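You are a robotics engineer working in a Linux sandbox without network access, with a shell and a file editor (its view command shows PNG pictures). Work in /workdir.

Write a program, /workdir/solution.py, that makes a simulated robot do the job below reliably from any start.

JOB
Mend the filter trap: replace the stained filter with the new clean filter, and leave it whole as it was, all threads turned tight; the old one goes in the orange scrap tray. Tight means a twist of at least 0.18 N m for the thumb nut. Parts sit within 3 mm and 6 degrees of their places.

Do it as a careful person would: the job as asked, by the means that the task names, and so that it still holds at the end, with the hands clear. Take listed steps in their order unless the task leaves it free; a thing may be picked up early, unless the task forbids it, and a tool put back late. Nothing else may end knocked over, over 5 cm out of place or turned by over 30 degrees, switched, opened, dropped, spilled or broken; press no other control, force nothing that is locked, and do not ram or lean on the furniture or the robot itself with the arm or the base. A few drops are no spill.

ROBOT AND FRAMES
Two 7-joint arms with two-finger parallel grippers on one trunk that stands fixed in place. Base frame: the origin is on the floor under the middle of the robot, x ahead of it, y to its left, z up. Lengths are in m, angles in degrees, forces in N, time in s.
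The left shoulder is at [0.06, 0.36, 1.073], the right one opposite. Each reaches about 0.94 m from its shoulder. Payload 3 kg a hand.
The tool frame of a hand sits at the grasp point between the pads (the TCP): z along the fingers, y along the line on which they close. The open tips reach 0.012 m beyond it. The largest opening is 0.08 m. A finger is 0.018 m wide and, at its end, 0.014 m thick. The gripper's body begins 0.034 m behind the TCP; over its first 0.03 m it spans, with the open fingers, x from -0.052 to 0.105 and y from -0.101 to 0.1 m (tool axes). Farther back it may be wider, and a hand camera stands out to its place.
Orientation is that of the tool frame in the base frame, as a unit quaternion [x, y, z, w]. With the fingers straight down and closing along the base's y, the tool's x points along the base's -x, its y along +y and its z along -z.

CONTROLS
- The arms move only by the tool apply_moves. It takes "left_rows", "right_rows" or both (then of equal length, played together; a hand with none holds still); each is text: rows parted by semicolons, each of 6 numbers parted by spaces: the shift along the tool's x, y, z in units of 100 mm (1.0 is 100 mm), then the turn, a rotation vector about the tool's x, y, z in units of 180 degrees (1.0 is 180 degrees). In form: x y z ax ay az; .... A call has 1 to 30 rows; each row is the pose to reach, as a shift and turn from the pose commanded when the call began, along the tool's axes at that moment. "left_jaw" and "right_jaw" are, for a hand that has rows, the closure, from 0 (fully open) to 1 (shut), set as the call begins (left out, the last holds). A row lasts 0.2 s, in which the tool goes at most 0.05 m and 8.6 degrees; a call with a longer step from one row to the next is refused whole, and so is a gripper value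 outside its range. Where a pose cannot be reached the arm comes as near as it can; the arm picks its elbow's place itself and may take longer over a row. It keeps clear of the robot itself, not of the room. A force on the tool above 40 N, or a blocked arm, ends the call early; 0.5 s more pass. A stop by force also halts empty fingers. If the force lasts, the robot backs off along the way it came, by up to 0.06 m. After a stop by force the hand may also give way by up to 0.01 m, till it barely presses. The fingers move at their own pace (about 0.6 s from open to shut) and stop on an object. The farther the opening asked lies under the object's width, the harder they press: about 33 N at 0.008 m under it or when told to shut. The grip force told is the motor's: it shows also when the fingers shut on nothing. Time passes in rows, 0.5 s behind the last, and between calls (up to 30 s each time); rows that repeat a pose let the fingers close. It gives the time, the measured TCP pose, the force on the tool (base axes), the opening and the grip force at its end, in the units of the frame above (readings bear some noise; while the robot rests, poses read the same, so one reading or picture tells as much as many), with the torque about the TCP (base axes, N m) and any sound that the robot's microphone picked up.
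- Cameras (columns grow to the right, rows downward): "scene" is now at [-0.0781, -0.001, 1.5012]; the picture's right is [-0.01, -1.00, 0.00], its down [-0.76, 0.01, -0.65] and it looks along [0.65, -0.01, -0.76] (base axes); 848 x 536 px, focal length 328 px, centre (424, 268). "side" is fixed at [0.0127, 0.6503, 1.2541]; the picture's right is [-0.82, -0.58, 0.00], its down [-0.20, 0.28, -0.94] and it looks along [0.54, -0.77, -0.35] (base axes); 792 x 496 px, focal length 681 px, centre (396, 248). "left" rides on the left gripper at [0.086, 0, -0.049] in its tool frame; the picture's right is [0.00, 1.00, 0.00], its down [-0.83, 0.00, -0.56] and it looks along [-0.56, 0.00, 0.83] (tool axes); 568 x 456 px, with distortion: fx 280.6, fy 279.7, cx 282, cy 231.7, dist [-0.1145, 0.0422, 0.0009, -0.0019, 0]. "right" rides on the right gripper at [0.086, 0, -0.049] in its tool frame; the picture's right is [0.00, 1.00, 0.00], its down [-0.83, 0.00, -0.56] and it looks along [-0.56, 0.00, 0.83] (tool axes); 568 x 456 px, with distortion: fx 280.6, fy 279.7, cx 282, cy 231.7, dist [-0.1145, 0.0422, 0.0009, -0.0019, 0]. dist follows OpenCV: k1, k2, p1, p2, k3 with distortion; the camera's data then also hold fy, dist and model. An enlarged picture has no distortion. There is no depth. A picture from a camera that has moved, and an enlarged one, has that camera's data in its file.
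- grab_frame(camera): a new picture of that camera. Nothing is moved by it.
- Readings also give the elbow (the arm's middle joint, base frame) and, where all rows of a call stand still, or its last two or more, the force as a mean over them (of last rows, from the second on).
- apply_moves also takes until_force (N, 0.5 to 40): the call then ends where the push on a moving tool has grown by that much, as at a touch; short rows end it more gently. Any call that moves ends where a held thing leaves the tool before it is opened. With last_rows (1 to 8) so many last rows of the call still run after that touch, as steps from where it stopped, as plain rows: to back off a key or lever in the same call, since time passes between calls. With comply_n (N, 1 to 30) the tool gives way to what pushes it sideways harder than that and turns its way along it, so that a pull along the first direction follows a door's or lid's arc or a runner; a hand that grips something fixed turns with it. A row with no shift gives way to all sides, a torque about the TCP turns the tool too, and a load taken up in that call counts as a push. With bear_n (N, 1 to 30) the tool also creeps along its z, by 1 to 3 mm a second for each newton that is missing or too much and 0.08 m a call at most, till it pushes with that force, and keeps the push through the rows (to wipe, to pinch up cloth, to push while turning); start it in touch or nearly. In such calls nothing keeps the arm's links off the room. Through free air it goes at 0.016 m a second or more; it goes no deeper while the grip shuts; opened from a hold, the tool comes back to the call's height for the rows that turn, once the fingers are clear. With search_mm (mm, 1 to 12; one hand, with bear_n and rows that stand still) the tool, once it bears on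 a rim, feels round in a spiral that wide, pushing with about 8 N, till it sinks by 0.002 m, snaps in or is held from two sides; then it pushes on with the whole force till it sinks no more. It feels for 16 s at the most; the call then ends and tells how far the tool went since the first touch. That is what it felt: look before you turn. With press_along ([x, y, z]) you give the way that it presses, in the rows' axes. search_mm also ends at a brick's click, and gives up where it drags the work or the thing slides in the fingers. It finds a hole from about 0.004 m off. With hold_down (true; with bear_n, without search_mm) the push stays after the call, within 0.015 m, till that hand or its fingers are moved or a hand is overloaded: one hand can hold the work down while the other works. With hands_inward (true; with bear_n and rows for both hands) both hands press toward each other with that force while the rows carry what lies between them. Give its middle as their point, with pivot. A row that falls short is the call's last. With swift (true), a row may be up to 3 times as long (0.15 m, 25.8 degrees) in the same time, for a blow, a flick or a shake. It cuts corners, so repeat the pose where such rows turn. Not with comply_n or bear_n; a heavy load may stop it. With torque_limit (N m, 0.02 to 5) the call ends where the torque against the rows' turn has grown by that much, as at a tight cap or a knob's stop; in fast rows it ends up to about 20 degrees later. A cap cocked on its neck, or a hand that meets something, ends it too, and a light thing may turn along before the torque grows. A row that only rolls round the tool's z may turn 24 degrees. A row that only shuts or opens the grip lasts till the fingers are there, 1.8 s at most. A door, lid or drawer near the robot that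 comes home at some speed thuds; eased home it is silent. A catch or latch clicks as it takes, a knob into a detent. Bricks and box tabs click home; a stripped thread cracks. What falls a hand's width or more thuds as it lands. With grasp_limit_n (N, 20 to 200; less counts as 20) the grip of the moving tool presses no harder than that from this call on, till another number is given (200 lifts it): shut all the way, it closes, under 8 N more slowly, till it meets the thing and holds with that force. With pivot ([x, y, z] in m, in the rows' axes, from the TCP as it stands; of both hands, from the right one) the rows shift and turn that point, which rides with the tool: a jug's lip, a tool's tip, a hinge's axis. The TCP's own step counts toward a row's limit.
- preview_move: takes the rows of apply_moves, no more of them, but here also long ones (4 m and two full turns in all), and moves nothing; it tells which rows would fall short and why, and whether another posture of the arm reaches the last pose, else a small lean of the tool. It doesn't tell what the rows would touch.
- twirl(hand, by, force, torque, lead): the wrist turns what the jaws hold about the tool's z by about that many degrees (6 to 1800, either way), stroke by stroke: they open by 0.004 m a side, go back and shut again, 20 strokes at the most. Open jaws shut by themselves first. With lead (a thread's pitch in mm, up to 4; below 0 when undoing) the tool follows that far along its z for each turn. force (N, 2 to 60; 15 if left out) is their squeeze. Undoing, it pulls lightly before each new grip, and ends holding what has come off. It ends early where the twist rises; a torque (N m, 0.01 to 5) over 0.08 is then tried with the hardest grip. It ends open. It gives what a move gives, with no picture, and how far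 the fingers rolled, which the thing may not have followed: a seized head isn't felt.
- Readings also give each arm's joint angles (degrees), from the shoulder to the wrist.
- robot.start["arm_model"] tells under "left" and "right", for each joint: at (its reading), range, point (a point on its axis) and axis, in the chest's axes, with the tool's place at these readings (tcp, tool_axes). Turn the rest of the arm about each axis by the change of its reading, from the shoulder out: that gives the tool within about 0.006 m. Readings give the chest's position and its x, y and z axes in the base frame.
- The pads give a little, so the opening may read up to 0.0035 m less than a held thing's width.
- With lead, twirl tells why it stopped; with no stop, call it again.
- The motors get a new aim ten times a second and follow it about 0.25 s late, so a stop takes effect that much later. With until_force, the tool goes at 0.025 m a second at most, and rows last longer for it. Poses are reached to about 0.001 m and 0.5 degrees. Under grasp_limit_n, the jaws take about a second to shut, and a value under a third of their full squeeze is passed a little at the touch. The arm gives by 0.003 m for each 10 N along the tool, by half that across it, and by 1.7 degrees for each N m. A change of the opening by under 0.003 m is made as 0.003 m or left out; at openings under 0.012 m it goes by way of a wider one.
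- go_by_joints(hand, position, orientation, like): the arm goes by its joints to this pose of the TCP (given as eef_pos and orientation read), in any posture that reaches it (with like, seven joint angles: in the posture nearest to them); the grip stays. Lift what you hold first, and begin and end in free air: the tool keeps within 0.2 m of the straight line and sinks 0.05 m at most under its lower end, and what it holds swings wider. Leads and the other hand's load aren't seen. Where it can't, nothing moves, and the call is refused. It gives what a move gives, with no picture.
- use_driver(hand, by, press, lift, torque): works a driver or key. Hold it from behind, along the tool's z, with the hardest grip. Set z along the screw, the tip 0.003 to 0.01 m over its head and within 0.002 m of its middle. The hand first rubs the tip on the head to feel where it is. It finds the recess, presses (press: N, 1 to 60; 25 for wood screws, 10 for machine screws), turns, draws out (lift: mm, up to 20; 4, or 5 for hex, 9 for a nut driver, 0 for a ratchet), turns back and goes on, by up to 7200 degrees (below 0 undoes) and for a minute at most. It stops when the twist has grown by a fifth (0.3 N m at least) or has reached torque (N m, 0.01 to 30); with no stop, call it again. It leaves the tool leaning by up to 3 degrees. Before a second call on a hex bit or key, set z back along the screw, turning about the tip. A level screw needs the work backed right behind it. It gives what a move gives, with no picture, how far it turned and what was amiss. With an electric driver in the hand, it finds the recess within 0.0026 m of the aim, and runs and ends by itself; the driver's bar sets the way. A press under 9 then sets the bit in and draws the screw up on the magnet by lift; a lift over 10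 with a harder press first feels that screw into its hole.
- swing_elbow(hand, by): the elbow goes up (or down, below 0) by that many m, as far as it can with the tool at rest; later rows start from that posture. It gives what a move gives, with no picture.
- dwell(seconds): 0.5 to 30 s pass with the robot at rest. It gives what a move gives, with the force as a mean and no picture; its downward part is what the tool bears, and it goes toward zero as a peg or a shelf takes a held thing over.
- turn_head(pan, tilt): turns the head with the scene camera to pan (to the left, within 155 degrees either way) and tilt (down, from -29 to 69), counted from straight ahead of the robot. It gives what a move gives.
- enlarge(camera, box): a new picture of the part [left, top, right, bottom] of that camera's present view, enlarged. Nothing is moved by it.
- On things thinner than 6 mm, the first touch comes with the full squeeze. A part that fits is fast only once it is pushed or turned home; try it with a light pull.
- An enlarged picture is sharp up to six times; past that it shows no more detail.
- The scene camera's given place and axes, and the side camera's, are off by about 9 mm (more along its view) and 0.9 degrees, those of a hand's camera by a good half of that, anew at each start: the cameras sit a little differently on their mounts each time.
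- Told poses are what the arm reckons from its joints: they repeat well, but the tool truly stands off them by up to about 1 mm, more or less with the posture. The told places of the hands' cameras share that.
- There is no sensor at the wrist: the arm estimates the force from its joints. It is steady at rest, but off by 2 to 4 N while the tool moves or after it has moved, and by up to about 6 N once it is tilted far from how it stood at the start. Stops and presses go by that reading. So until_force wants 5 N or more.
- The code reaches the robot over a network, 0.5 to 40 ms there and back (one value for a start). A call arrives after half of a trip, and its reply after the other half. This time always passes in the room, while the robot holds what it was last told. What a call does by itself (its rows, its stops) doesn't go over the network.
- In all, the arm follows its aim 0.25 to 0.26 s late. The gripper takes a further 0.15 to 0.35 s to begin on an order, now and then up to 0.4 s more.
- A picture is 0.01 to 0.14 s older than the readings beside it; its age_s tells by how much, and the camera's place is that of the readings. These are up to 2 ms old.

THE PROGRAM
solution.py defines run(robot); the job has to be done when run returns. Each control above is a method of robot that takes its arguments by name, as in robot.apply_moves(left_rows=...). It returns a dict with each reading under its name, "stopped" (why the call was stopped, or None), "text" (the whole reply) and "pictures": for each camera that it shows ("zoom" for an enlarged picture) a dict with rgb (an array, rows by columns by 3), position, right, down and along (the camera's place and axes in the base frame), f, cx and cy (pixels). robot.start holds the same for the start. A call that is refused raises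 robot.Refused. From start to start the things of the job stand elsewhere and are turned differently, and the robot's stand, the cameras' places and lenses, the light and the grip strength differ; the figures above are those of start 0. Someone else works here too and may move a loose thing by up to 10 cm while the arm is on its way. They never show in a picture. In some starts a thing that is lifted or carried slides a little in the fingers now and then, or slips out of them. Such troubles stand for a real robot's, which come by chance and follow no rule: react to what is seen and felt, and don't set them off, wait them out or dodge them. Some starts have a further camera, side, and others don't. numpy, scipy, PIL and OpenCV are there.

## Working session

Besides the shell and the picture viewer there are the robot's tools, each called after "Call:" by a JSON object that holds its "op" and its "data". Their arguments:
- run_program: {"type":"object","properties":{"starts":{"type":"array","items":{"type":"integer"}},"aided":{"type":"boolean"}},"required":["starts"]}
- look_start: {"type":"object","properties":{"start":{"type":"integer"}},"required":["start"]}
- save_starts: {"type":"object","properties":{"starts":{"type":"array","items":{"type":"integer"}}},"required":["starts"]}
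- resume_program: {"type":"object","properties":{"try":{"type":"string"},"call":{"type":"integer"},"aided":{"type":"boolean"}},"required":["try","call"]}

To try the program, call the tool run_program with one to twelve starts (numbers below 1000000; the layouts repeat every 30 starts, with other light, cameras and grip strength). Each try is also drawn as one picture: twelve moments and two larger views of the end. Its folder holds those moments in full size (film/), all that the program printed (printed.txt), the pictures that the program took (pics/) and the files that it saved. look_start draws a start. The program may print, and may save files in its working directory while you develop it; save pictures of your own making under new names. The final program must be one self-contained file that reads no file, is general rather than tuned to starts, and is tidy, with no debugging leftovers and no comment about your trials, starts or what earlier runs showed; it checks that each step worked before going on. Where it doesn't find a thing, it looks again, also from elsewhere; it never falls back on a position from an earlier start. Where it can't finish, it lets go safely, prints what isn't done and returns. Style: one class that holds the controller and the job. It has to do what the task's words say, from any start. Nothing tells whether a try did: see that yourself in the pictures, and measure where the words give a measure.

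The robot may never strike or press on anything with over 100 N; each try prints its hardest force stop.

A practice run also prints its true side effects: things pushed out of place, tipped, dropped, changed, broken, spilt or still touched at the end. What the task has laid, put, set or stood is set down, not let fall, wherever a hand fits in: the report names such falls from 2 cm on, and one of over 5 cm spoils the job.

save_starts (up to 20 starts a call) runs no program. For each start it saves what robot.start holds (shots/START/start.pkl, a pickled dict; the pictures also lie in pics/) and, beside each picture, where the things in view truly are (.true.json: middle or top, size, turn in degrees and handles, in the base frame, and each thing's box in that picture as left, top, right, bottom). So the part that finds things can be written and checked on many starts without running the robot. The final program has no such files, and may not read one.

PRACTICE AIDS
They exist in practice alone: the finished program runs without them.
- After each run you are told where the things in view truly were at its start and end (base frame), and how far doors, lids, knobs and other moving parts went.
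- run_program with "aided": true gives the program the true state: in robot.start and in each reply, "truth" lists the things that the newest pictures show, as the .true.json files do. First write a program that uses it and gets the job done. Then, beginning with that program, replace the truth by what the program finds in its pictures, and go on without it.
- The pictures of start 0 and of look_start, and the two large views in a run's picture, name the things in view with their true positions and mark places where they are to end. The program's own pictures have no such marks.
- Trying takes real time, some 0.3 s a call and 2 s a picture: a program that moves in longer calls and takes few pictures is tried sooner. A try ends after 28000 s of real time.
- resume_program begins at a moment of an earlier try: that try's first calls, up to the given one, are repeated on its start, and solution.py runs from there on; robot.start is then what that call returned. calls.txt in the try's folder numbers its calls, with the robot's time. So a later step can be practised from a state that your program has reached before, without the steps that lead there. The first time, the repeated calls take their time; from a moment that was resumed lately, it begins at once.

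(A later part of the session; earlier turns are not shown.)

Call:
{"op": "run_program", "data": {"starts": [90,91,92,93,94,95,97,98,99,100,101,208], "aided": true}}

```text
start 90: the program ran to its end; ended at 779 s after 448 calls; force stops 0; side effects: none; picture: runs/029_start90/film.png
truly, at the start (base frame, m): clean filter middle [0.47, 0.057, 0.769], turned -167.0 degrees; red collar middle [0.57, 0.05, 0.803], turned -90.0 degrees; trap lid middle [0.57, 0.05, 0.825], turned -90.0 degrees; thumb nut middle [0.57, 0.1, 0.826], turned -90.0 degrees; thumb nut middle [0.57, 0.0, 0.826], turned -90.0 degrees; orange scrap tray top [0.488, -0.13, 0.764], turned 81.0 degrees; scrap tray middle [0.488, -0.13, 0.774], turned 81.0 degrees; bench scale tare button middle [0.674, 0.265, 0.779], slid to -0.0 (shut 0.0, open 0.002); sponge middle [0.83, -0.14, 0.776]; batch card middle [0.71, 0.12, 0.761], turned -86.0 degrees; bench scale middle [0.76, 0.32, 0.769], turned -90.0 degrees
truly, at the end (base frame, m): clean filter middle [0.57, 0.049, 0.799], turned 171.0 degrees; red collar middle [0.57, 0.05, 0.803], turned -53.0 degrees; trap lid middle [0.571, 0.05, 0.825], turned -90.0 degrees; thumb nut middle [0.57, 0.1, 0.826], turned 149.0 degrees; thumb nut middle [0.57, 0.0, 0.826], turned -127.0 degrees; stained filter middle [0.488, -0.133, 0.773], turned -120.0 degrees; orange scrap tray top [0.488, -0.13, 0.764], turned 81.0 degrees
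truly, parts that move: bench scale tare button slides from 0 (shut) to 2 (open) mm: -0 at the start, -0 to -0 on the way, -0 at the end; cleaning spray trigger turns from 0 (shut) to 20 (open) degrees: -0 at the start, -0 to -0 on the way, -0 at the end
(injected drop of the lid)
Trouble: the lid has left the fingers.
(injected drop of the collar)
Trouble: the collar has left the fingers.
Trouble: the collar has left the fingers.
The trap is mended.
sim 779 s, real 704 s, calls 448

start 91: the program ran to its end; ended at 773 s after 454 calls; force stops 0; side effects: none; picture: runs/029_start91/film.png
truly, at the start (base frame, m): clean filter middle [0.728, -0.1, 0.769], turned 69.0 degrees; red collar middle [0.72, 0.05, 0.803], turned -90.0 degrees; trap lid middle [0.72, 0.05, 0.825], turned -90.0 degrees; thumb nut middle [0.72, 0.1, 0.826], turned -90.0 degrees; thumb nut middle [0.72, 0.0, 0.826], turned -90.0 degrees; orange scrap tray top [0.61, -0.084, 0.764], turned 160.0 degrees; scrap tray middle [0.61, -0.084, 0.774], turned 160.0 degrees; bench scale tare button middle [0.824, 0.265, 0.779], slid to -0.0 (shut 0.0, open 0.002)
truly, at the end (base frame, m): clean filter middle [0.72, 0.05, 0.799], turned 58.0 degrees; red collar middle [0.72, 0.049, 0.803], turned 95.0 degrees; trap lid middle [0.72, 0.049, 0.825], turned -90.0 degrees; thumb nut middle [0.72, 0.1, 0.826], turned -121.0 degrees; thumb nut middle [0.72, 0.0, 0.826], turned -147.0 degrees; stained filter middle [0.61, -0.082, 0.773], turned -29.0 degrees; orange scrap tray top [0.61, -0.084, 0.764], turned 160.0 degrees
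truly, parts that move: bench scale tare button slides from 0 (shut) to 2 (open) mm: -0 at the start, -0 to -0 on the way, -0 at the end; cleaning spray trigger turns from 0 (shut) to 20 (open) degrees: -0 at the start, -0 to -0 on the way, -0 at the end
(injected drop of the second nut)
Trouble: the second nut has left the fingers.
(injected drop of the second nut)
Trouble: the second nut has left the fingers.
(injected drop of the collar)
Trouble: the collar has left the fingers.
The trap is mended.
sim 773 s, real 692 s, calls 454

start 92: the program ran to its end; ended at 783 s after 463 calls; force stops 0; side effects: none; picture: runs/029_start92/film.png
truly, at the start (base frame, m): clean filter middle [0.788, 0.063, 0.769], turned -132.0 degrees; red collar middle [0.67, 0.2, 0.803], turned -90.0 degrees; trap lid middle [0.67, 0.2, 0.825], turned -90.0 degrees; thumb nut middle [0.67, 0.25, 0.826], turned -90.0 degrees; thumb nut middle [0.67, 0.15, 0.826], turned -90.0 degrees; orange scrap tray top [0.656, 0.002, 0.764], turned 108.0 degrees; scrap tray middle [0.656, 0.002, 0.774], turned 108.0 degrees; bench scale tare button middle [0.774, 0.415, 0.779], slid to -0.0 (shut 0.0, open 0.002); batch card middle [0.81, 0.27, 0.761], turned -86.0 degrees
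truly, at the end (base frame, m): clean filter middle [0.67, 0.2, 0.799], turned -113.0 degrees; red collar middle [0.67, 0.2, 0.803], turned -80.0 degrees; trap lid middle [0.67, 0.2, 0.825], turned -90.0 degrees; thumb nut middle [0.67, 0.25, 0.826], turned -130.0 degrees; thumb nut middle [0.67, 0.15, 0.826], turned -117.0 degrees; stained filter middle [0.659, -0.001, 0.773], turned -61.0 degrees; orange scrap tray top [0.656, 0.002, 0.764], turned 108.0 degrees
truly, parts that move: bench scale tare button slides from 0 (shut) to 2 (open) mm: -0 at the start, -0 to -0 on the way, -0 at the end; cleaning spray trigger turns from 0 (shut) to 20 (open) degrees: -0 at the start, -0 to -0 on the way, -0 at the end
(injected drop of the second nut)
Trouble: the second nut has left the fingers.
(injected drop of the second nut)
Trouble: the second nut has left the fingers.
(injected drop of the lid)
Trouble: the lid has left the fingers.
The trap is mended.
sim 782 s, real 723 s, calls 463

start 93: the program ran to its end; ended at 441 s after 254 calls; force stops 0; side effects: none; picture: runs/029_start93/film.png
truly, at the start (base frame, m): clean filter middle [0.594, -0.137, 0.769], turned 111.0 degrees; red collar middle [0.72, 0.05, 0.803], turned -90.0 degrees; trap lid middle [0.72, 0.05, 0.825], turned -90.0 degrees; thumb nut middle [0.72, 0.1, 0.826], turned -90.0 degrees; thumb nut middle [0.72, 0.0, 0.826], turned -90.0 degrees; orange scrap tray top [0.754, -0.125, 0.764], turned -132.0 degrees; scrap tray middle [0.754, -0.125, 0.774], turned -132.0 degrees; bench scale tare button middle [0.824, 0.265, 0.779], slid to -0.0 (shut 0.0, open 0.002)
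truly, at the end (base frame, m): clean filter middle [0.594, -0.137, 0.769], turned 111.0 degrees; red collar middle [0.686, 0.132, 0.771], turned -83.0 degrees; trap lid middle [0.589, 0.211, 0.775], turned -90.0 degrees; thumb nut middle [0.619, 0.101, 0.768], turned 173.0 degrees; thumb nut middle [0.621, 0.0, 0.768], turned 97.0 degrees; stained filter middle [0.72, 0.05, 0.799], turned -90.0 degrees; orange scrap tray top [0.754, -0.125, 0.764], turned -132.0 degrees
truly, parts that move: bench scale tare button slides from 0 (shut) to 2 (open) mm: -0 at the start, -0 to -0 on the way, -0 at the end; cleaning spray trigger turns from 0 (shut) to 20 (open) degrees: -0 at the start, -0 to -0 on the way, -0 at the end
(injected drop of the collar)
Trouble: the collar has left the fingers.
Stopped: the collar could not be picked up.
Not done: take off the collar; scrap the stained filter; put in the clean filter; put in the collar; put in the lid; tighten the first nut; tighten the second nut.
sim 441 s, real 392 s, calls 254

start 94: the program ran to its end; ended at 737 s after 440 calls; force stops 0; side effects: none; picture: runs/029_start94/film.png
truly, at the start (base frame, m): clean filter middle [0.468, 0.072, 0.769], turned 150.0 degrees; red collar middle [0.57, 0.1, 0.803], turned -90.0 degrees; trap lid middle [0.57, 0.1, 0.825], turned -90.0 degrees; thumb nut middle [0.57, 0.15, 0.826], turned -90.0 degrees; thumb nut middle [0.57, 0.05, 0.826], turned -90.0 degrees; orange scrap tray top [0.578, -0.022, 0.767], turned -110.0 degrees; bench scale tare button middle [0.674, 0.315, 0.779], slid to -0.0 (shut 0.0, open 0.002); scrap tray middle [0.578, -0.023, 0.777], turned -110.0 degrees; sponge middle [0.83, -0.09, 0.776]; bench scale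 middle [0.76, 0.37, 0.769], turned -90.0 degrees; batch card middle [0.71, 0.17, 0.761], turned -86.0 degrees; cleaning spray trigger middle [0.99, -0.129, 0.94], turned to -0.0 degrees (shut 0.0, open 20.0); ink pad middle [0.835, 0.05, 0.768], turned -90.0 degrees; rubber stamp middle [0.83, 0.17, 0.799], turned -90.0 degrees; cleaning spray middle [0.98, -0.1, 0.872], turned 110.0 degrees; vaporiser core middle [0.708, 0.563, 0.772], turned -86.0 degrees
truly, at the end (base frame, m): clean filter middle [0.57, 0.1, 0.799], turned 150.0 degrees; red collar middle [0.57, 0.1, 0.803], turned -79.0 degrees; trap lid middle [0.569, 0.1, 0.825], turned -90.0 degrees; thumb nut middle [0.57, 0.15, 0.826], turned -135.0 degrees; thumb nut middle [0.57, 0.05, 0.826], turned 168.0 degrees; stained filter middle [0.587, -0.026, 0.776], turned 90.0 degrees; orange scrap tray top [0.578, -0.023, 0.767], turned -110.0 degrees
truly, parts that move: bench scale tare button slides from 0 (shut) to 2 (open) mm: -0 at the start, -0 to -0 on the way, -0 at the end; cleaning spray trigger turns from 0 (shut) to 20 (open) degrees: -0 at the start, -0 to -0 on the way, -0 at the end
(injected drop of the first nut)
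Trouble: the first nut has left the fingers.
(injected drop of the lid)
Trouble: the lid has left the fingers.
(injected drop of the lid)
Trouble: the lid has left the fingers.
The trap is mended.
sim 737 s, real 665 s, calls 440

start 95: the program ran to its end; ended at 373 s after 215 calls; force stops 0; side effects: none; picture: runs/029_start95/film.png
truly, at the start (base frame, m): clean filter middle [0.603, 0.073, 0.769], turned 12.0 degrees; red collar middle [0.72, 0.05, 0.803], turned -90.0 degrees; trap lid middle [0.72, 0.05, 0.825], turned -90.0 degrees; thumb nut middle [0.72, 0.1, 0.826], turned -90.0 degrees; thumb nut middle [0.72, 0.0, 0.826], turned -90.0 degrees; orange scrap tray top [0.757, -0.138, 0.764], turned 138.0 degrees; bench scale tare button middle [0.824, 0.265, 0.779], slid to -0.0 (shut 0.0, open 0.002); scrap tray middle [0.757, -0.138, 0.774], turned 138.0 degrees; batch card middle [0.86, 0.12, 0.761], turned -86.0 degrees; bench scale middle [0.91, 0.32, 0.769], turned -90.0 degrees; rubber stamp middle [0.98, 0.12, 0.799], turned -90.0 degrees
truly, at the end (base frame, m): clean filter middle [0.603, 0.073, 0.769], turned 12.0 degrees; red collar middle [0.61, 0.351, 0.767], turned -60.0 degrees; trap lid middle [0.63, -0.09, 0.775], turned -150.0 degrees; thumb nut middle [0.59, 0.161, 0.768], turned 172.0 degrees; thumb nut middle [0.621, -0.021, 0.768], turned 97.0 degrees; stained filter middle [0.88, -0.01, 0.782], turned 4.0 degrees; orange scrap tray top [0.757, -0.138, 0.764], turned 138.0 degrees
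truly, parts that move: bench scale tare button slides from 0 (shut) to 2 (open) mm: -0 at the start, -0 to -0 on the way, -0 at the end; cleaning spray trigger turns from 0 (shut) to 20 (open) degrees: -0 at the start, -0 to -0 on the way, -0 at the end
(injected drop of the stained filter)
Trouble: the stained filter has left the fingers.
Stopped: the stained filter is out of reach.
Not done: scrap the stained filter; put in the clean filter; put in the collar; put in the lid; tighten the first nut; tighten the second nut.
sim 373 s, real 366 s, calls 215

start 97: the program ran to its end; ended at 752 s after 456 calls; force stops 0; side effects: none; picture: runs/029_start97/film.png
truly, at the start (base frame, m): clean filter middle [0.639, 0.089, 0.769], turned 12.0 degrees; red collar middle [0.72, 0.2, 0.803], turned -90.0 degrees; trap lid middle [0.72, 0.2, 0.825], turned -90.0 degrees; thumb nut middle [0.72, 0.25, 0.826], turned -90.0 degrees; thumb nut middle [0.72, 0.15, 0.826], turned -90.0 degrees; orange scrap tray top [0.792, 0.086, 0.767], turned -86.0 degrees
truly, at the end (base frame, m): clean filter middle [0.72, 0.2, 0.799], turned -12.0 degrees; red collar middle [0.721, 0.2, 0.803], turned -100.0 degrees; trap lid middle [0.72, 0.2, 0.825], turned -90.0 degrees; thumb nut middle [0.72, 0.25, 0.826], turned -90.0 degrees; thumb nut middle [0.72, 0.15, 0.826], turned -66.0 degrees; stained filter middle [0.791, 0.086, 0.776], turned 106.0 degrees; orange scrap tray top [0.792, 0.086, 0.767], turned -86.0 degrees
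truly, parts that move: bench scale tare button slides from 0 (shut) to 2 (open) mm: -0 at the start, -0 to -0 on the way, -0 at the end; cleaning spray trigger turns from 0 (shut) to 20 (open) degrees: -0 at the start, -0 to -0 on the way, -0 at the end
(injected drop of the first nut)
Trouble: the first nut has left the fingers.
(injected drop of the first nut)
Trouble: the first nut has left the fingers.
(injected drop of the first nut)
Trouble: the first nut has left the fingers.
The trap is mended.
sim 752 s, real 660 s, calls 456

start 98: the program ran to its end; ended at 693 s after 420 calls; force stops 0; side effects: none; picture: runs/029_start98/film.png
truly, at the start (base frame, m): clean filter middle [0.506, -0.099, 0.769], turned 62.0 degrees; red collar middle [0.62, 0.15, 0.803], turned -90.0 degrees; trap lid middle [0.62, 0.15, 0.825], turned -90.0 degrees; thumb nut middle [0.62, 0.2, 0.826], turned -90.0 degrees; thumb nut middle [0.62, 0.1, 0.826], turned -90.0 degrees; orange scrap tray top [0.606, -0.04, 0.764], turned -83.0 degrees; scrap tray middle [0.606, -0.04, 0.774], turned -83.0 degrees; bench scale tare button middle [0.724, 0.365, 0.779], slid to -0.0 (shut 0.0, open 0.002); sponge middle [0.88, -0.04, 0.776]; batch card middle [0.76, 0.22, 0.761], turned -86.0 degrees; cleaning spray trigger middle [1.04, -0.079, 0.94], turned to -0.0 degrees (shut 0.0, open 20.0); bench scale middle [0.81, 0.42, 0.769], turned -90.0 degrees
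truly, at the end (base frame, m): clean filter middle [0.62, 0.15, 0.799], turned 71.0 degrees; red collar middle [0.619, 0.151, 0.803], turned -90.0 degrees; trap lid middle [0.621, 0.15, 0.825], turned -90.0 degrees; thumb nut middle [0.62, 0.2, 0.826], turned -125.0 degrees; thumb nut middle [0.62, 0.1, 0.826], turned 135.0 degrees; stained filter middle [0.606, -0.041, 0.773], turned -74.0 degrees; orange scrap tray top [0.607, -0.04, 0.764], turned -83.0 degrees
truly, parts that move: bench scale tare button slides from 0 (shut) to 2 (open) mm: -0 at the start, -0 to -0 on the way, -0 at the end; cleaning spray trigger turns from 0 (shut) to 20 (open) degrees: -0 at the start, -0 to -0 on the way, -0 at the end
(injected drop of the second nut)
Trouble: the second nut has left the fingers.
(injected drop of the lid)
Trouble: the lid has left the fingers.
The trap is mended.
sim 693 s, real 636 s, calls 420

start 99: the program ran to its end; ended at 756 s after 457 calls; force stops 0; side effects: none; picture: runs/029_start99/film.png
truly, at the start (base frame, m): clean filter middle [0.57, 0.14, 0.769], turned -169.0 degrees; red collar middle [0.67, 0.1, 0.803], turned -90.0 degrees; trap lid middle [0.67, 0.1, 0.825], turned -90.0 degrees; thumb nut middle [0.67, 0.15, 0.826], turned -90.0 degrees; thumb nut middle [0.67, 0.05, 0.826], turned -90.0 degrees; orange scrap tray top [0.656, -0.068, 0.764], turned 132.0 degrees; scrap tray middle [0.656, -0.068, 0.774], turned 132.0 degrees; bench scale tare button middle [0.774, 0.315, 0.779], slid to -0.0 (shut 0.0, open 0.002)
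truly, at the end (base frame, m): clean filter middle [0.67, 0.1, 0.799], turned 174.0 degrees; red collar middle [0.67, 0.1, 0.803], turned -84.0 degrees; trap lid middle [0.67, 0.1, 0.825], turned -90.0 degrees; thumb nut middle [0.67, 0.15, 0.826], turned -68.0 degrees; thumb nut middle [0.67, 0.05, 0.826], turned 141.0 degrees; stained filter middle [0.658, -0.065, 0.773], turned -60.0 degrees; orange scrap tray top [0.656, -0.068, 0.764], turned 132.0 degrees
truly, parts that move: bench scale tare button slides from 0 (shut) to 2 (open) mm: -0 at the start, -0 to -0 on the way, -0 at the end; cleaning spray trigger turns from 0 (shut) to 20 (open) degrees: -0 at the start, -0 to -0 on the way, -0 at the end
(injected drop of the lid)
Trouble: the lid has left the fingers.
(injected drop of the collar)
Trouble: the collar has left the fingers.
(injected drop of the second nut)
Trouble: the second nut has left the fingers.
The trap is mended.
sim 756 s, real 655 s, calls 457

start 100: the program ran to its end; ended at 800 s after 463 calls; force stops 0; side effects: none; picture: runs/029_start100/film.png
truly, at the start (base frame, m): clean filter middle [0.479, 0.016, 0.769], turned 32.0 degrees; red collar middle [0.57, 0.05, 0.803], turned -90.0 degrees; trap lid middle [0.57, 0.05, 0.825], turned -90.0 degrees; thumb nut middle [0.57, 0.1, 0.826], turned -90.0 degrees; thumb nut middle [0.57, 0.0, 0.826], turned -90.0 degrees; orange scrap tray top [0.511, -0.158, 0.764], turned -178.0 degrees; scrap tray middle [0.511, -0.158, 0.774], turned -178.0 degrees; bench scale tare button middle [0.674, 0.265, 0.779], slid to -0.0 (shut 0.0, open 0.002); batch card middle [0.71, 0.12, 0.761], turned -86.0 degrees; bench scale middle [0.76, 0.32, 0.769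], turned -90.0 degrees; sponge middle [0.83, -0.14, 0.776]; rubber stamp middle [0.83, 0.12, 0.799], turned -90.0 degrees; vaporiser core middle [0.708, 0.513, 0.772], turned -86.0 degrees; ink pad middle [0.835, 0.0, 0.768], turned -90.0 degrees
truly, at the end (base frame, m): clean filter middle [0.57, 0.05, 0.799], turned -8.0 degrees; red collar middle [0.57, 0.05, 0.803], turned -118.0 degrees; trap lid middle [0.57, 0.05, 0.825], turned -90.0 degrees; thumb nut middle [0.57, 0.1, 0.826], turned 150.0 degrees; thumb nut middle [0.57, 0.0, 0.826], turned -103.0 degrees; stained filter middle [0.502, -0.139, 0.773], turned 106.0 degrees; orange scrap tray top [0.511, -0.158, 0.764], turned -178.0 degrees
truly, parts that move: bench scale tare button slides from 0 (shut) to 2 (open) mm: -0 at the start, -0 to -0 on the way, -0 at the end; cleaning spray trigger turns from 0 (shut) to 20 (open) degrees: -0 at the start, -0 to -0 on the way, -0 at the end
(injected drop of the stained filter)
Trouble: the stained filter has left the fingers.
(injected drop of the stained filter)
Trouble: the stained filter has left the fingers.
(injected drop of the clean filter)
Trouble: the clean filter has left the fingers.
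The trap is mended.
sim 800 s, real 693 s, calls 463

start 101: the program ran to its end; ended at 926 s after 450 calls; force stops 0; side effects: trap nut on the floor; picture: runs/029_start101/film.png
truly, at the start (base frame, m): clean filter middle [0.68, -0.106, 0.769], turned 153.0 degrees; red collar middle [0.62, 0.05, 0.803], turned -90.0 degrees; trap lid middle [0.62, 0.05, 0.825], turned -90.0 degrees; thumb nut middle [0.62, 0.1, 0.826], turned -90.0 degrees; thumb nut middle [0.62, 0.0, 0.826], turned -90.0 degrees; orange scrap tray top [0.537, -0.166, 0.764], turned 6.0 degrees; scrap tray middle [0.537, -0.166, 0.774], turned 6.0 degrees; bench scale tare button middle [0.724, 0.265, 0.779], slid to -0.0 (shut 0.0, open 0.002); bench scale middle [0.81, 0.32, 0.769], turned -90.0 degrees; batch card middle [0.76, 0.12, 0.761], turned -86.0 degrees
truly, at the end (base frame, m): clean filter middle [0.68, -0.106, 0.769], turned 153.0 degrees; red collar middle [0.62, 0.05, 0.803], turned -90.0 degrees; trap lid middle [0.62, 0.05, 0.825], turned -90.0 degrees; thumb nut middle [-0.447, 0.171, 0.012], turned 6.0 degrees; thumb nut middle [0.51, 0.02, 0.768], turned 97.0 degrees; orange scrap tray top [0.537, -0.166, 0.764], turned 6.0 degrees
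truly, parts that move: bench scale tare button slides from 0 (shut) to 2 (open) mm: -0 at the start, -0 to -0 on the way, -0 at the end; cleaning spray trigger turns from 0 (shut) to 20 (open) degrees: -0 at the start, -0 to -0 on the way, -0 at the end
(injected drop of the second nut)
Trouble: the second nut has left the fingers.
(injected drop of the second nut)
Trouble: the second nut has left the fingers.
Trouble: the second nut has left the fingers.
Trouble: the second nut has left the fingers.
Stopped: the second nut is out of reach.
Not done: take off the second nut; take off the lid; take off the collar; scrap the stained filter; put in the clean filter; put in the collar; put in the lid; tighten the first nut; tighten the second nut.
sim 926 s, real 1047 s, calls 450

start 208: the program ran to its end; ended at 507 s after 244 calls; force stops 0; side effects: none; picture: runs/029_start208/film.png
truly, at the start (base frame, m): clean filter middle [0.677, -0.075, 0.769], turned 137.0 degrees; red collar middle [0.77, 0.05, 0.803], turned -90.0 degrees; trap lid middle [0.77, 0.05, 0.825], turned -90.0 degrees; thumb nut middle [0.77, 0.1, 0.826], turned -90.0 degrees; thumb nut middle [0.77, 0.0, 0.826], turned -90.0 degrees; orange scrap tray top [0.848, -0.135, 0.764], turned 45.0 degrees; scrap tray middle [0.848, -0.135, 0.774], turned 45.0 degrees; bench scale tare button middle [0.874, 0.265, 0.779], slid to -0.0 (shut 0.0, open 0.002)
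truly, at the end (base frame, m): clean filter middle [0.677, -0.075, 0.769], turned 137.0 degrees; red collar middle [0.77, 0.05, 0.803], turned -90.0 degrees; trap lid middle [0.77, 0.05, 0.825], turned -90.0 degrees; thumb nut middle [0.677, 0.03, 0.772], turned -117.0 degrees; thumb nut middle [0.661, 0.009, 0.768], turned 95.0 degrees; orange scrap tray top [0.848, -0.135, 0.764], turned 45.0 degrees
truly, parts that move: bench scale tare button slides from 0 (shut) to 2 (open) mm: -0 at the start, -0 to -0 on the way, -0 at the end; cleaning spray trigger turns from 0 (shut) to 20 (open) degrees: -0 at the start, -0 to -0 on the way, -0 at the end
(injected drop of the second nut)
Trouble: the second nut has left the fingers.
Stopped: the second nut is out of reach.
Not done: take off the second nut; take off the lid; take off the collar; scrap the stained filter; put in the clean filter; put in the collar; put in the lid; tighten the first nut; tighten the second nut.
sim 507 s, real 593 s, calls 244
```

```bash
cd /workdir && ls && wc -l src/p*.py && cat lg.sh && cat src/p3_job.py | head -420
```

```text
build.sh
devlib.py
ed.py
exp.py
final_v1.py
lg.sh
looks.sh
m.py
mk.py
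mont.py
mz.py
pics
post.py
runs
shots
solution.py
src
src_bak1
src_bak2
start0
summ.py
v
x_inj.py
x_res.py
x_torque.py
  242 src/p1_geom.py
  324 src/p2_vis.py
  922 src/p3_job.py
   98 src/p4_debug.py
 1586 total
#!/bin/bash
# lg.sh run_start from to  -> compact log lines
sed -n "$2,$3p" /workdir/runs/$1/log.txt | sed -E "s/\['stops so far[^]]*\]//; s/'(left|right)_jaw'/j/; s/'grasp_limit_n'/g/; s/'until_force'/uf/; s/stopped in row ([0-9]+) \((left|right) hand\): (.{32}).*/STOP\1 \3/; s/  +/ /g" | cut -c1-${4:-190}
# ---------------------------------------------------------------- the robot and the job

HANDS = ('left', 'right')
SIDE = {'left': 1, 'right': -1}
NUTS = ('first nut', 'second nut')
BENCH_GUESS = 0.76      # a first guess of the bench's height; the hand cameras measure it
CRUISE = 0.12           # height over the bench at which a hand clears the trap
LOW, TALL = 0.035, 0.1  # heights that clear any loose part, and any strange thing
MARGIN = 0.01           # room kept round hand and load
EASY_REACH = 0.80       # level distance from a shoulder that needs hardly any lean
ARM_STRETCH = 0.707     # from shoulder to wrist, a little short of a straight arm
WRIST_PLAY = 140        # yaw to either side of the wrist's middle
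ELBOW_UP = [0, 0, 0, 120, 0, 60, 0]     # joint angles of the posture to work in
STROKE = 270            # turn of a nut in one grip
PITCH = 0.001
TWIST = 0.3             # N m, with a margin over the 0.18 that counts as tight
LEANS = (-23, -18, -14, -10, -7, -4, -2, -1, 0, 1, 2, 4, 7, 10, 14, 18, 23, 33, 44)    # of a hand at the bench
CALIBRATION_VIEWS = ((0, 0.075, 0, 0), (-85, 0.075, 0, 0), (-40, 0.11, 0, -20), (0, 0.11, 22, 0),
                     (0, 0.11, -22, 0), (40, 0.13, 0, 0), (85, 0.075, 0, 0))  # yaw, distance, leans


class TrapMender:
    """Controller and job. InterruptedError asks for a step anew; RuntimeError gives the job up."""

    def __init__(self, robot):
        self.robot = robot
        self.reading = robot.start
        self.aim = {hand: self.tool(hand) for hand in HANDS}
        self.shoulder = {hand: np.add(robot.start['chest position'], robot.start['arm_model'][hand]['point'][0])
                         for hand in HANDS}
        self.mount = {hand: inv(self.tool(hand)) @ camera_pose(robot.start['pictures'][hand]) for hand in HANDS}
        self.correction = {camera: np.eye(4) for camera in HANDS + ('scene',)}
        self.resting = dict.fromkeys(HANDS, False)
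        self.hand = HANDS[0]        # the hand at work; the other one rests
        self.traps = {}             # the trap's pose as each hand reckons it
        self.where = {}             # the last seen pose of each part that isn't in the hand
        self.load = None            # the part in the hand
        self.grip = None            # its pose in the tool's frame
        self.bare = self.strange = None
        self.snags = []             # places where the hand met something unforeseen

    # ------------------------------------------------------------ readings

    def call(self, control, **arguments):
        reply = getattr(self.robot, control)(**arguments)
        if 'left_eef_pos' in reply:
            self.reading = reply
        return reply

    def tool(self, hand=None):
        hand = hand or self.hand
        pose = shift(*self.reading[hand + '_eef_pos'])
        pose[:3, :3] = Rotation.from_quat(self.reading[hand + '_orientation']).as_matrix()
        return pose

    @property
    def opening(self):
        return self.reading[self.hand + '_opening']

    @property
    def trap(self):
        return self.traps[self.hand]

    @property
    def bench(self):
        return self.trap[2, 3]

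    def seat(self, name):
        return self.trap @ shift(*SEAT[name])

    @staticmethod
    def tolerance(name):
        """How far off its seat a part may seem: more than the arm's own error, less than on a rim or stud."""
        return min(0.004, 0.55 * SHAPES[name]['entry'])

    def holds(self):
        return self.opening > 0.008 and self.reading[self.hand + '_finger_force'] > 8

    def winding(self):
        """How far the arm has wound itself round its shoulder. That shifts the poses that it tells."""
        angles = self.reading[self.hand + '_joint angles']
        return max(abs(angles[0]), abs(angles[2]))

    # ------------------------------------------------------------ reach and clearance

    def distance(self, hand, pose):
        return norm(pose[:2, 3] - self.shoulder[hand][:2])

    def bearing(self, pose):
        x, y = pose[:2, 3] - self.shoulder[self.hand][:2]
        return np.degrees(np.arctan2(y, x))

    def wrist_middle(self, pose):
        return self.bearing(pose) - 45 * SIDE[self.hand]

    def yaw(self, pose):
        """A tool pose's yaw, counted the way round that the wrist can take."""
        middle = self.wrist_middle(pose)
        return middle + wrap(heading(pose @ DOWN) - middle)

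    def stretch(self, pose):
        arm = pose[:3, 3] - 0.207 * pose[:3, 2] - self.shoulder[self.hand]
        along = arm @ pose[:3, 2]
        return np.hypot(norm(arm - along * pose[:3, 2]) - 0.088, along)

    def drawn_in(self, pose):
        """A pose, drawn toward the shoulder till it is within reach."""
        for _ in range(3):
            over = max(0.0, self.stretch(pose) - ARM_STRETCH)
            angle = np.radians(self.bearing(pose))
            pose = shift(-over * np.cos(angle), -over * np.sin(angle)) @ pose
        return pose

    def obstacles(self, but):
        """The known things as upright discs: x, y, radius and the height of the top."""
        things = dict(self.where, trap=self.trap)
        discs = [(*carry(pose, [x, y, top])[:2], radius, carry(pose, [x, y, top])[2])
                 for name, pose in things.items() if name != but for x, y, radius, top in SHAPES[name]['discs']]
        return np.array(discs + self.snags)

    def effort(self, pose, opening, discs):
        """How awkward a tool pose is: reach, wrist, and the room left round fingers and hand."""
        over = self.stretch(pose) - ARM_STRETCH
        twisted = abs(self.yaw(pose) - self.wrist_middle(pose))
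        if over > 0.002 or twisted > WRIST_PLAY:
            return np.inf
        mine = hand_discs(pose, opening)
        height = mine[:, 3] - self.bench
        known = np.maximum(gaps(mine, discs), mine[:, 3:] - discs[:, 3]).min(0)
        strange = np.maximum(lookup(self.strange, mine) - mine[:, 2], height - 0.05)

        def tight(gap, wanted):
            return np.sum(np.square(np.clip(1 - gap / wanted, 0, 3)))

        return (tight(known, MARGIN) + 6 * tight(known.min() + 0.002, 0.002)
                + 2 * tight(height[8:].min(), 0.015) + 2 * tight(height.min(), 0.001)
                + 0.6 * tight(strange[:8].min(), MARGIN) + 0.02 * tight(strange[8:].min(), MARGIN)
                + 0.3 * tight(0.002 - over, 0.008) + 0.2 * ((self.yaw(pose) - self.bearing(pose)) / 90) ** 2)

    def safe_height(self, pose, opening, discs):
        """The least height of the tool at which hand and load clear all that lies under a pose."""
        mine = hand_discs(pose, opening)
        if self.load:
            model, part = SHAPES[self.load], pose @ self.grip
            mine = np.r_[mine, [(*carry(part, [x, y, top / 2])[:2], radius, bottom(model, part))
                                for x, y, radius, top in model['discs']]]
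        known = np.where(gaps(mine, discs) < MARGIN, discs[:, 3] + MARGIN, 0).max(1)
        strange = self.bench + np.where(lookup(self.strange, mine) < mine[:, 2] + MARGIN, TALL, LOW)
        return pose[2, 3] + (np.maximum(known, strange) - mine[:, 3]).max()

    def easiest(self, options, name):
        """Of (tool pose, cost) options, the one that suits the arm and the surroundings best."""
        discs, opening = self.obstacles(name), self.gape(name)
        costs = [cost + self.effort(pose, opening, discs) for pose, cost in options]
        return options[int(np.argmin(costs))][0] if options and np.isfinite(min(costs)) else None

    @staticmethod
    def gape(name):
        """The opening with which the fingers go round a part."""
        return SHAPES[name]['width'] + 0.012

    # ------------------------------------------------------------ moving

    def play(self, poses, opening=None, **options):
        """Send the hand through poses. Tells why it was stopped, if it was."""
        hand = self.hand
        if opening is not None:
            options[hand + '_jaw'] = float(np.clip(1 - opening / 0.08, 0, 1))
        for first in range(0, len(poses), 30):
            batch, start, rows = poses[first:first + 30], self.aim[hand], [np.zeros(6)]
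            for pose in batch:
                row = unscrew(inv(start) @ pose)
                if norm(row[3:] - rows[-1][3:]) > np.pi:
                    row[3:] *= 1 - 2 * np.pi / norm(row[3:])
                rows.append(row)
            text = ';'.join(' '.join('%.5f' % v for v in np.r_[10 * r[:3], r[3:] / np.pi]) for r in rows[1:])
            stopped = self.call('apply_moves', **{hand + '_rows': text}, **options)['stopped']
            self.aim[hand] = self.tool() if stopped or 'bear_n' in options else batch[-1]
            if stopped and "row's line" in stopped and norm(batch[-1][:3, 3] - start[:3, 3]) > 0.001:
                way = (batch[-1] - start)[:3, 3] / norm((batch[-1] - start)[:3, 3])
                if norm(unscrew(inv(start) @ batch[-1])[3:]) < 0.01:
                    self.aim[hand] = shift(*way * (way @ (self.tool() - start)[:3, 3])) @ start
            if self.load and not self.holds():
                raise InterruptedError('the %s has left the fingers' % self.load)
            if stopped:
                return stopped
        return None

    def path(self, goal, step):
        """Even steps to a goal, turning the way that the wrist allows."""
        ends = (self.aim[self.hand], goal)
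        states = [np.r_[pose[:3, 3], self.yaw(pose), unscrew(turn(z=-self.yaw(pose)) @ pose @ DOWN)[3:]]
                  for pose in ends]
        change = states[1] - states[0]
        angle = np.hypot(change[3], np.degrees(norm(change[4:])))
        count = int(max(1, np.ceil(norm(change[:3]) / step), np.ceil(angle / 7.5)))
        return [shift(*s[:3]) @ turn(z=s[3]) @ screw(np.r_[0, 0, 0, s[4:]]) @ DOWN
                for s in np.linspace(*states, count + 1)[1:]]

    def glide(self, poses, opening=None):
        """Send the hand through poses that should be free."""
        stopped = self.play(poses, opening)
        if stopped:
            if self.load:
                self.snags.append((*self.tool()[:2, 3], 0.04, self.tool()[2, 3]))
            raise InterruptedError('the %s hand was stopped: %s' % (self.hand, stopped))

    def move(self, goal, opening=None, step=0.035):
        """Move straight through free air."""
        for _ in range(2):
            self.glide(self.path(goal, step) + [goal], opening)
            miss = unscrew(inv(self.aim[self.hand]) @ self.tool())
            if norm(miss[:3]) < 0.002 and norm(miss[3:]) < 0.015:
                self.aim[self.hand] = self.aim[self.hand] @ screw(0.2 * miss)
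                return
            self.aim[self.hand] = self.tool()

    def rise(self, height, step=0.02):
        """Go straight up to a height, if the hand is lower."""
        gap = height - self.aim[self.hand][2, 3]
        if gap > 0.003:
            self.move(self.drawn_in(raised(self.aim[self.hand], gap)), step=step)

    def travel(self, goal, opening=None):
        """Take the empty hand up, across and down to a goal."""
        self.resting[self.hand] = False
        cruise = self.bench + CRUISE
        if apart(goal, self.aim[self.hand]) > 0.015 or abs(self.yaw(goal) - self.yaw(self.aim[self.hand])) > 5:
            self.rise(cruise)
            if goal[2, 3] < cruise - 0.003:
                self.move(self.drawn_in(raised(goal, cruise - goal[2, 3])), opening)
        self.move(goal, opening, step=0.035 if goal[2, 3] > cruise else 0.015)

    def convey(self, goal, step=0.012):
        """Carry the load to a goal, slowly and just clear of all that lies on the way."""
        start, discs = self.aim[self.hand], self.obstacles(self.load)
        poses = [start] + [self.drawn_in(pose) for pose in self.path(raised(goal, (start - goal)[2, 3]), step)]
        needs = np.array([self.safe_height(pose, self.opening, discs) for pose in poses])
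        needs[[0, -1]] = np.maximum(needs[[0, -1]], [start[2, 3], goal[2, 3]])
        order = np.arange(len(poses))
        heights = (needs - step * np.maximum(np.abs(order[:, None] - order) - 1, 0)).max(1)
        poses = [raised(pose, height - pose[2, 3]) for pose, height in zip(poses, heights)]
        self.glide(self.path(poses[0], step) + poses[1:])
        self.move(goal, step=step)

    def hover(self, name, grasp):
        """Hold the open hand some way back from a grasp, and clear of what stands round it."""
        pose = self.drawn_in(grasp @ shift(z=-0.05))
        lift = self.safe_height(pose, self.gape(name), self.obstacles(name)) - pose[2, 3]
        self.travel(self.drawn_in(raised(pose, max(lift, 0))), self.gape(name))

    def feel(self, goal, force=6):
        """Move straight toward a goal till something is touched. Tells the way that was left."""
        for _ in range(5):
            before = self.tool()
            stopped = self.play(self.path(goal, 0.003), until_force=force)
            left = norm((goal - self.tool())[:3, 3])
            if not stopped or left < 0.0045 or norm((before - self.tool())[:3, 3]) < 0.001:
                break
        return left if stopped else 0.0

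    def roll(self, angle, sink=0.0, opening=None, **options):
        """Turn about the tool's own axis (clockwise from above) while sinking along it."""
        start, count = self.aim[self.hand], int(np.ceil(abs(angle) / 23))
        poses = [start @ shift(z=sink * t) @ turn(z=angle * t) for t in np.linspace(0, 1, count + 1)]
        return self.play(poses if opening is not None else poses[1:], opening, **options)

    def roll_back(self, yaw_from_middle):
        aim = self.aim[self.hand]
        self.roll(self.yaw(aim) - self.wrist_middle(aim) - yaw_from_middle)

    def shut(self, name):
        self.play([self.aim[self.hand]], 0, grasp_limit_n=SHAPES[name]['squeeze'])
        if not self.holds():
            self.play([self.aim[self.hand]] * 4)
        return self.holds()

    def open(self, opening):
        self.load = None
        for _ in range(3):
            self.play([self.aim[self.hand]], opening)
            if self.opening > opening - 0.004:
                break

    def rest(self):
        """Take the working hand up and aside."""
        if not self.resting[self.hand]:
            x, y, z = self.shoulder[self.hand] + [0.33, 0.07 * SIDE[self.hand], 0.04]
            if self.traps:
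                self.rise(self.bench + CRUISE + 0.05)
            self.move(shift(x, y, z) @ DOWN, step=0.045)
            self.resting[self.hand] = True
            if self.winding() > 25:
                self.unwind()

    def unwind(self):
        """Bring the arm back to its working posture, with the hand where it is."""
        try:
            self.call('go_by_joints', hand=self.hand, position=self.reading[self.hand + '_eef_pos'],
                      orientation=self.reading[self.hand + '_orientation'], like=ELBOW_UP)
            self.aim[self.hand] = self.tool()
        except self.robot.Refused as reason:
            print('The %s arm keeps its posture: %s' % (self.hand, reason))

    def rest_both(self):
        for hand in sorted(HANDS, key=lambda h: h != self.hand):
            self.use(hand)
        self.rest()

    def use(self, hand):
        if hand != self.hand or self.winding() > 90:
            self.rest()
            self.hand = hand

    # ------------------------------------------------------------ looking

    def look(self, point=None, radius=None, camera=None, at_load=False):
        """A sharp view of what lies within a radius of a point, or all that the camera sees."""
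        camera = camera or self.hand
        on_hand = camera in HANDS
        lens = self.robot.start['pictures'][camera] if on_hand else self.call(
            'grab_frame', camera=camera)['pictures'][camera]
        size = np.array(lens['rgb'].shape[1::-1])
        half, middle = size / 2, size / 2
        if point is not None:
            pose = (self.tool() @ self.mount[camera] if on_hand else camera_pose(lens)) @ self.correction[camera]
            middle = pixels(dict(pose=pose, focal=lens['f'], centre=[lens['cx'], lens['cy']]), point)
            half = half * np.clip(lens['f'] * radius / norm(point - pose[:3, 3]) / half[0], 0.17, 1)
            middle = np.clip(middle, half, size - half)
        box = [int(round(v)) for v in np.r_[middle - half, middle + half]]
        picture = self.call('enlarge', camera=camera, box=box)['pictures']['zoom']
        screens = [(self.tool(), finger_solids(self.opening))] if on_hand else []
        if self.load and not at_load:
            screens.append((self.tool() @ self.grip, SHAPES[self.load]['solids']))
        return view_of(picture, self.correction[camera], screens)

    def overlook(self, pose, height, yaw=0):
        """Hold the camera so that it looks down on a place from a height."""
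        above = shift(*pose[:2, 3], self.bench + height) @ turn(z=self.bearing(pose) + SIDE[self.hand] * yaw) @ DOWN
        self.travel(self.drawn_in(above @ shift(x=0.6 * max(0, height - 0.12))), 0.08)

    def examine(self, name, guess, spread, **options):
        """The fit of a part in a close view of where it should be."""
        model = SHAPES[name]
        view = self.look(carry(guess, model['middle']), 0.62 * model['size'] + spread + 0.01,
                         at_load=name == self.load)
        return measure(view, model, guess, spread, **options)

    def inspect(self, name):
        """Look whether a part is where it should be, and note how it lies. Tells whether it is there."""
        fit = self.examine(name, self.where[name], 0.012 if name in SEAT else 0.025)
        if fit['score'] > FOUND:
            self.where[name] = fit['pose']
        return fit['score'] > FOUND

    def locate(self, name):
        """See how a part lies, hunting for it if need be. Tells whether it was where it should be."""
        there = self.inspect(name)
        if not there:
            self.hunt(name)
        return there

    def check_grip(self):
        """Measure how the load sits in the fingers. Tells whether it is seen there."""
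        tool = self.tool()
        sight = (tool - tool @ self.mount[self.hand])[:3, 3]
        fit = self.examine(self.load, tool @ self.grip, 0.004, normal=sight)
        grip = inv(tool) @ fit['pose']
        seen = fit['score'] > FOUND and abs(carry(grip, [0, 0, SHAPES[self.load]['waist']])[1]) < 0.005
        if seen:
            self.grip = grip
        return seen

    def is_twin(self, name, pose):
        return name in NUTS and any(apart(pose, self.where[nut]) < 0.018 for nut in NUTS if nut in self.where)

    def candidates(self, view, name):
        """Where a lost part may be in a wide view: on the bench, on the trap or in its seat. The likeliest first."""
        model, middle = SHAPES[name], self.trap[:3, 3]
        leeway = LOOSE if view['screens'] and name in SEAT else FLAT
        fits = spot(view, model, self.bench, middle, 0.7, leeway, tumbled=True)
        if name in SEAT:
            fits += spot(view, model, self.bench + 0.04, middle, 0.09, LOOSE, tumbled=True)
            fits.append(search(view, model, [self.seat(name)], 0.015, LOOSE))
        found = []
        for fit in sorted(fits, key=lambda f: -f['score']):
            if fit['score'] > 0.15 and not self.is_twin(name, fit['pose']):
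                found += [fit['pose']] * all(apart(fit['pose'], other) > 0.01 for other in found)
        return found[:3]

    def hunt(self, name):
        """Find a part that isn't where it was: from above, with the head, then all over the bench."""
        last, best = self.where.pop(name, self.trap), dict(score=0.0)
        places = [(last, 0.17, 0), (last, 0.2, -70), None, (last, 0.2, 70), (last, 0.2, -150)]
        places += [(shift(x, y) @ self.trap, 0.22, 0) for x in (-0.12, 0.1) for y in (-0.4, -0.2, 0, 0.2, 0.4)]
        for count, place in enumerate(places):
            if place is None:
                self.rest_both()
                view = self.look(self.trap[:3, 3], 0.55, 'scene')
                places[count + 1:count + 1] = [(pose, 0.17, 0) for pose in self.candidates(view, name)]
                continue
            self.use(min(HANDS, key=lambda h: self.distance(h, place[0]) - 0.1 * (h == self.hand)))
            self.overlook(*place)
            for guess in self.candidates(self.look(), name):
                fit = self.examine(name, guess, 0.008, nearest=0.32)
                if fit['score'] > best['score'] and not self.is_twin(name, fit['pose']):
                    best = fit
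                if best['score'] > SURE:
                    break
            if best['score'] > (SURE if count < 5 else FOUND):
                self.where[name] = likest(SHAPES[name], best['pose'], turn(z=heading(last)))
                return
        raise RuntimeError('the %s is nowhere to be seen' % name)

    # ------------------------------------------------------------ the survey

    def find_trap(self):
        """A rough pose of the trap from the head's camera."""
        for pan, tilt in ((5, 47), (5, 35), (35, 47), (-25, 47), (5, 60)):
            self.call('turn_head', pan=pan, tilt=tilt)
```

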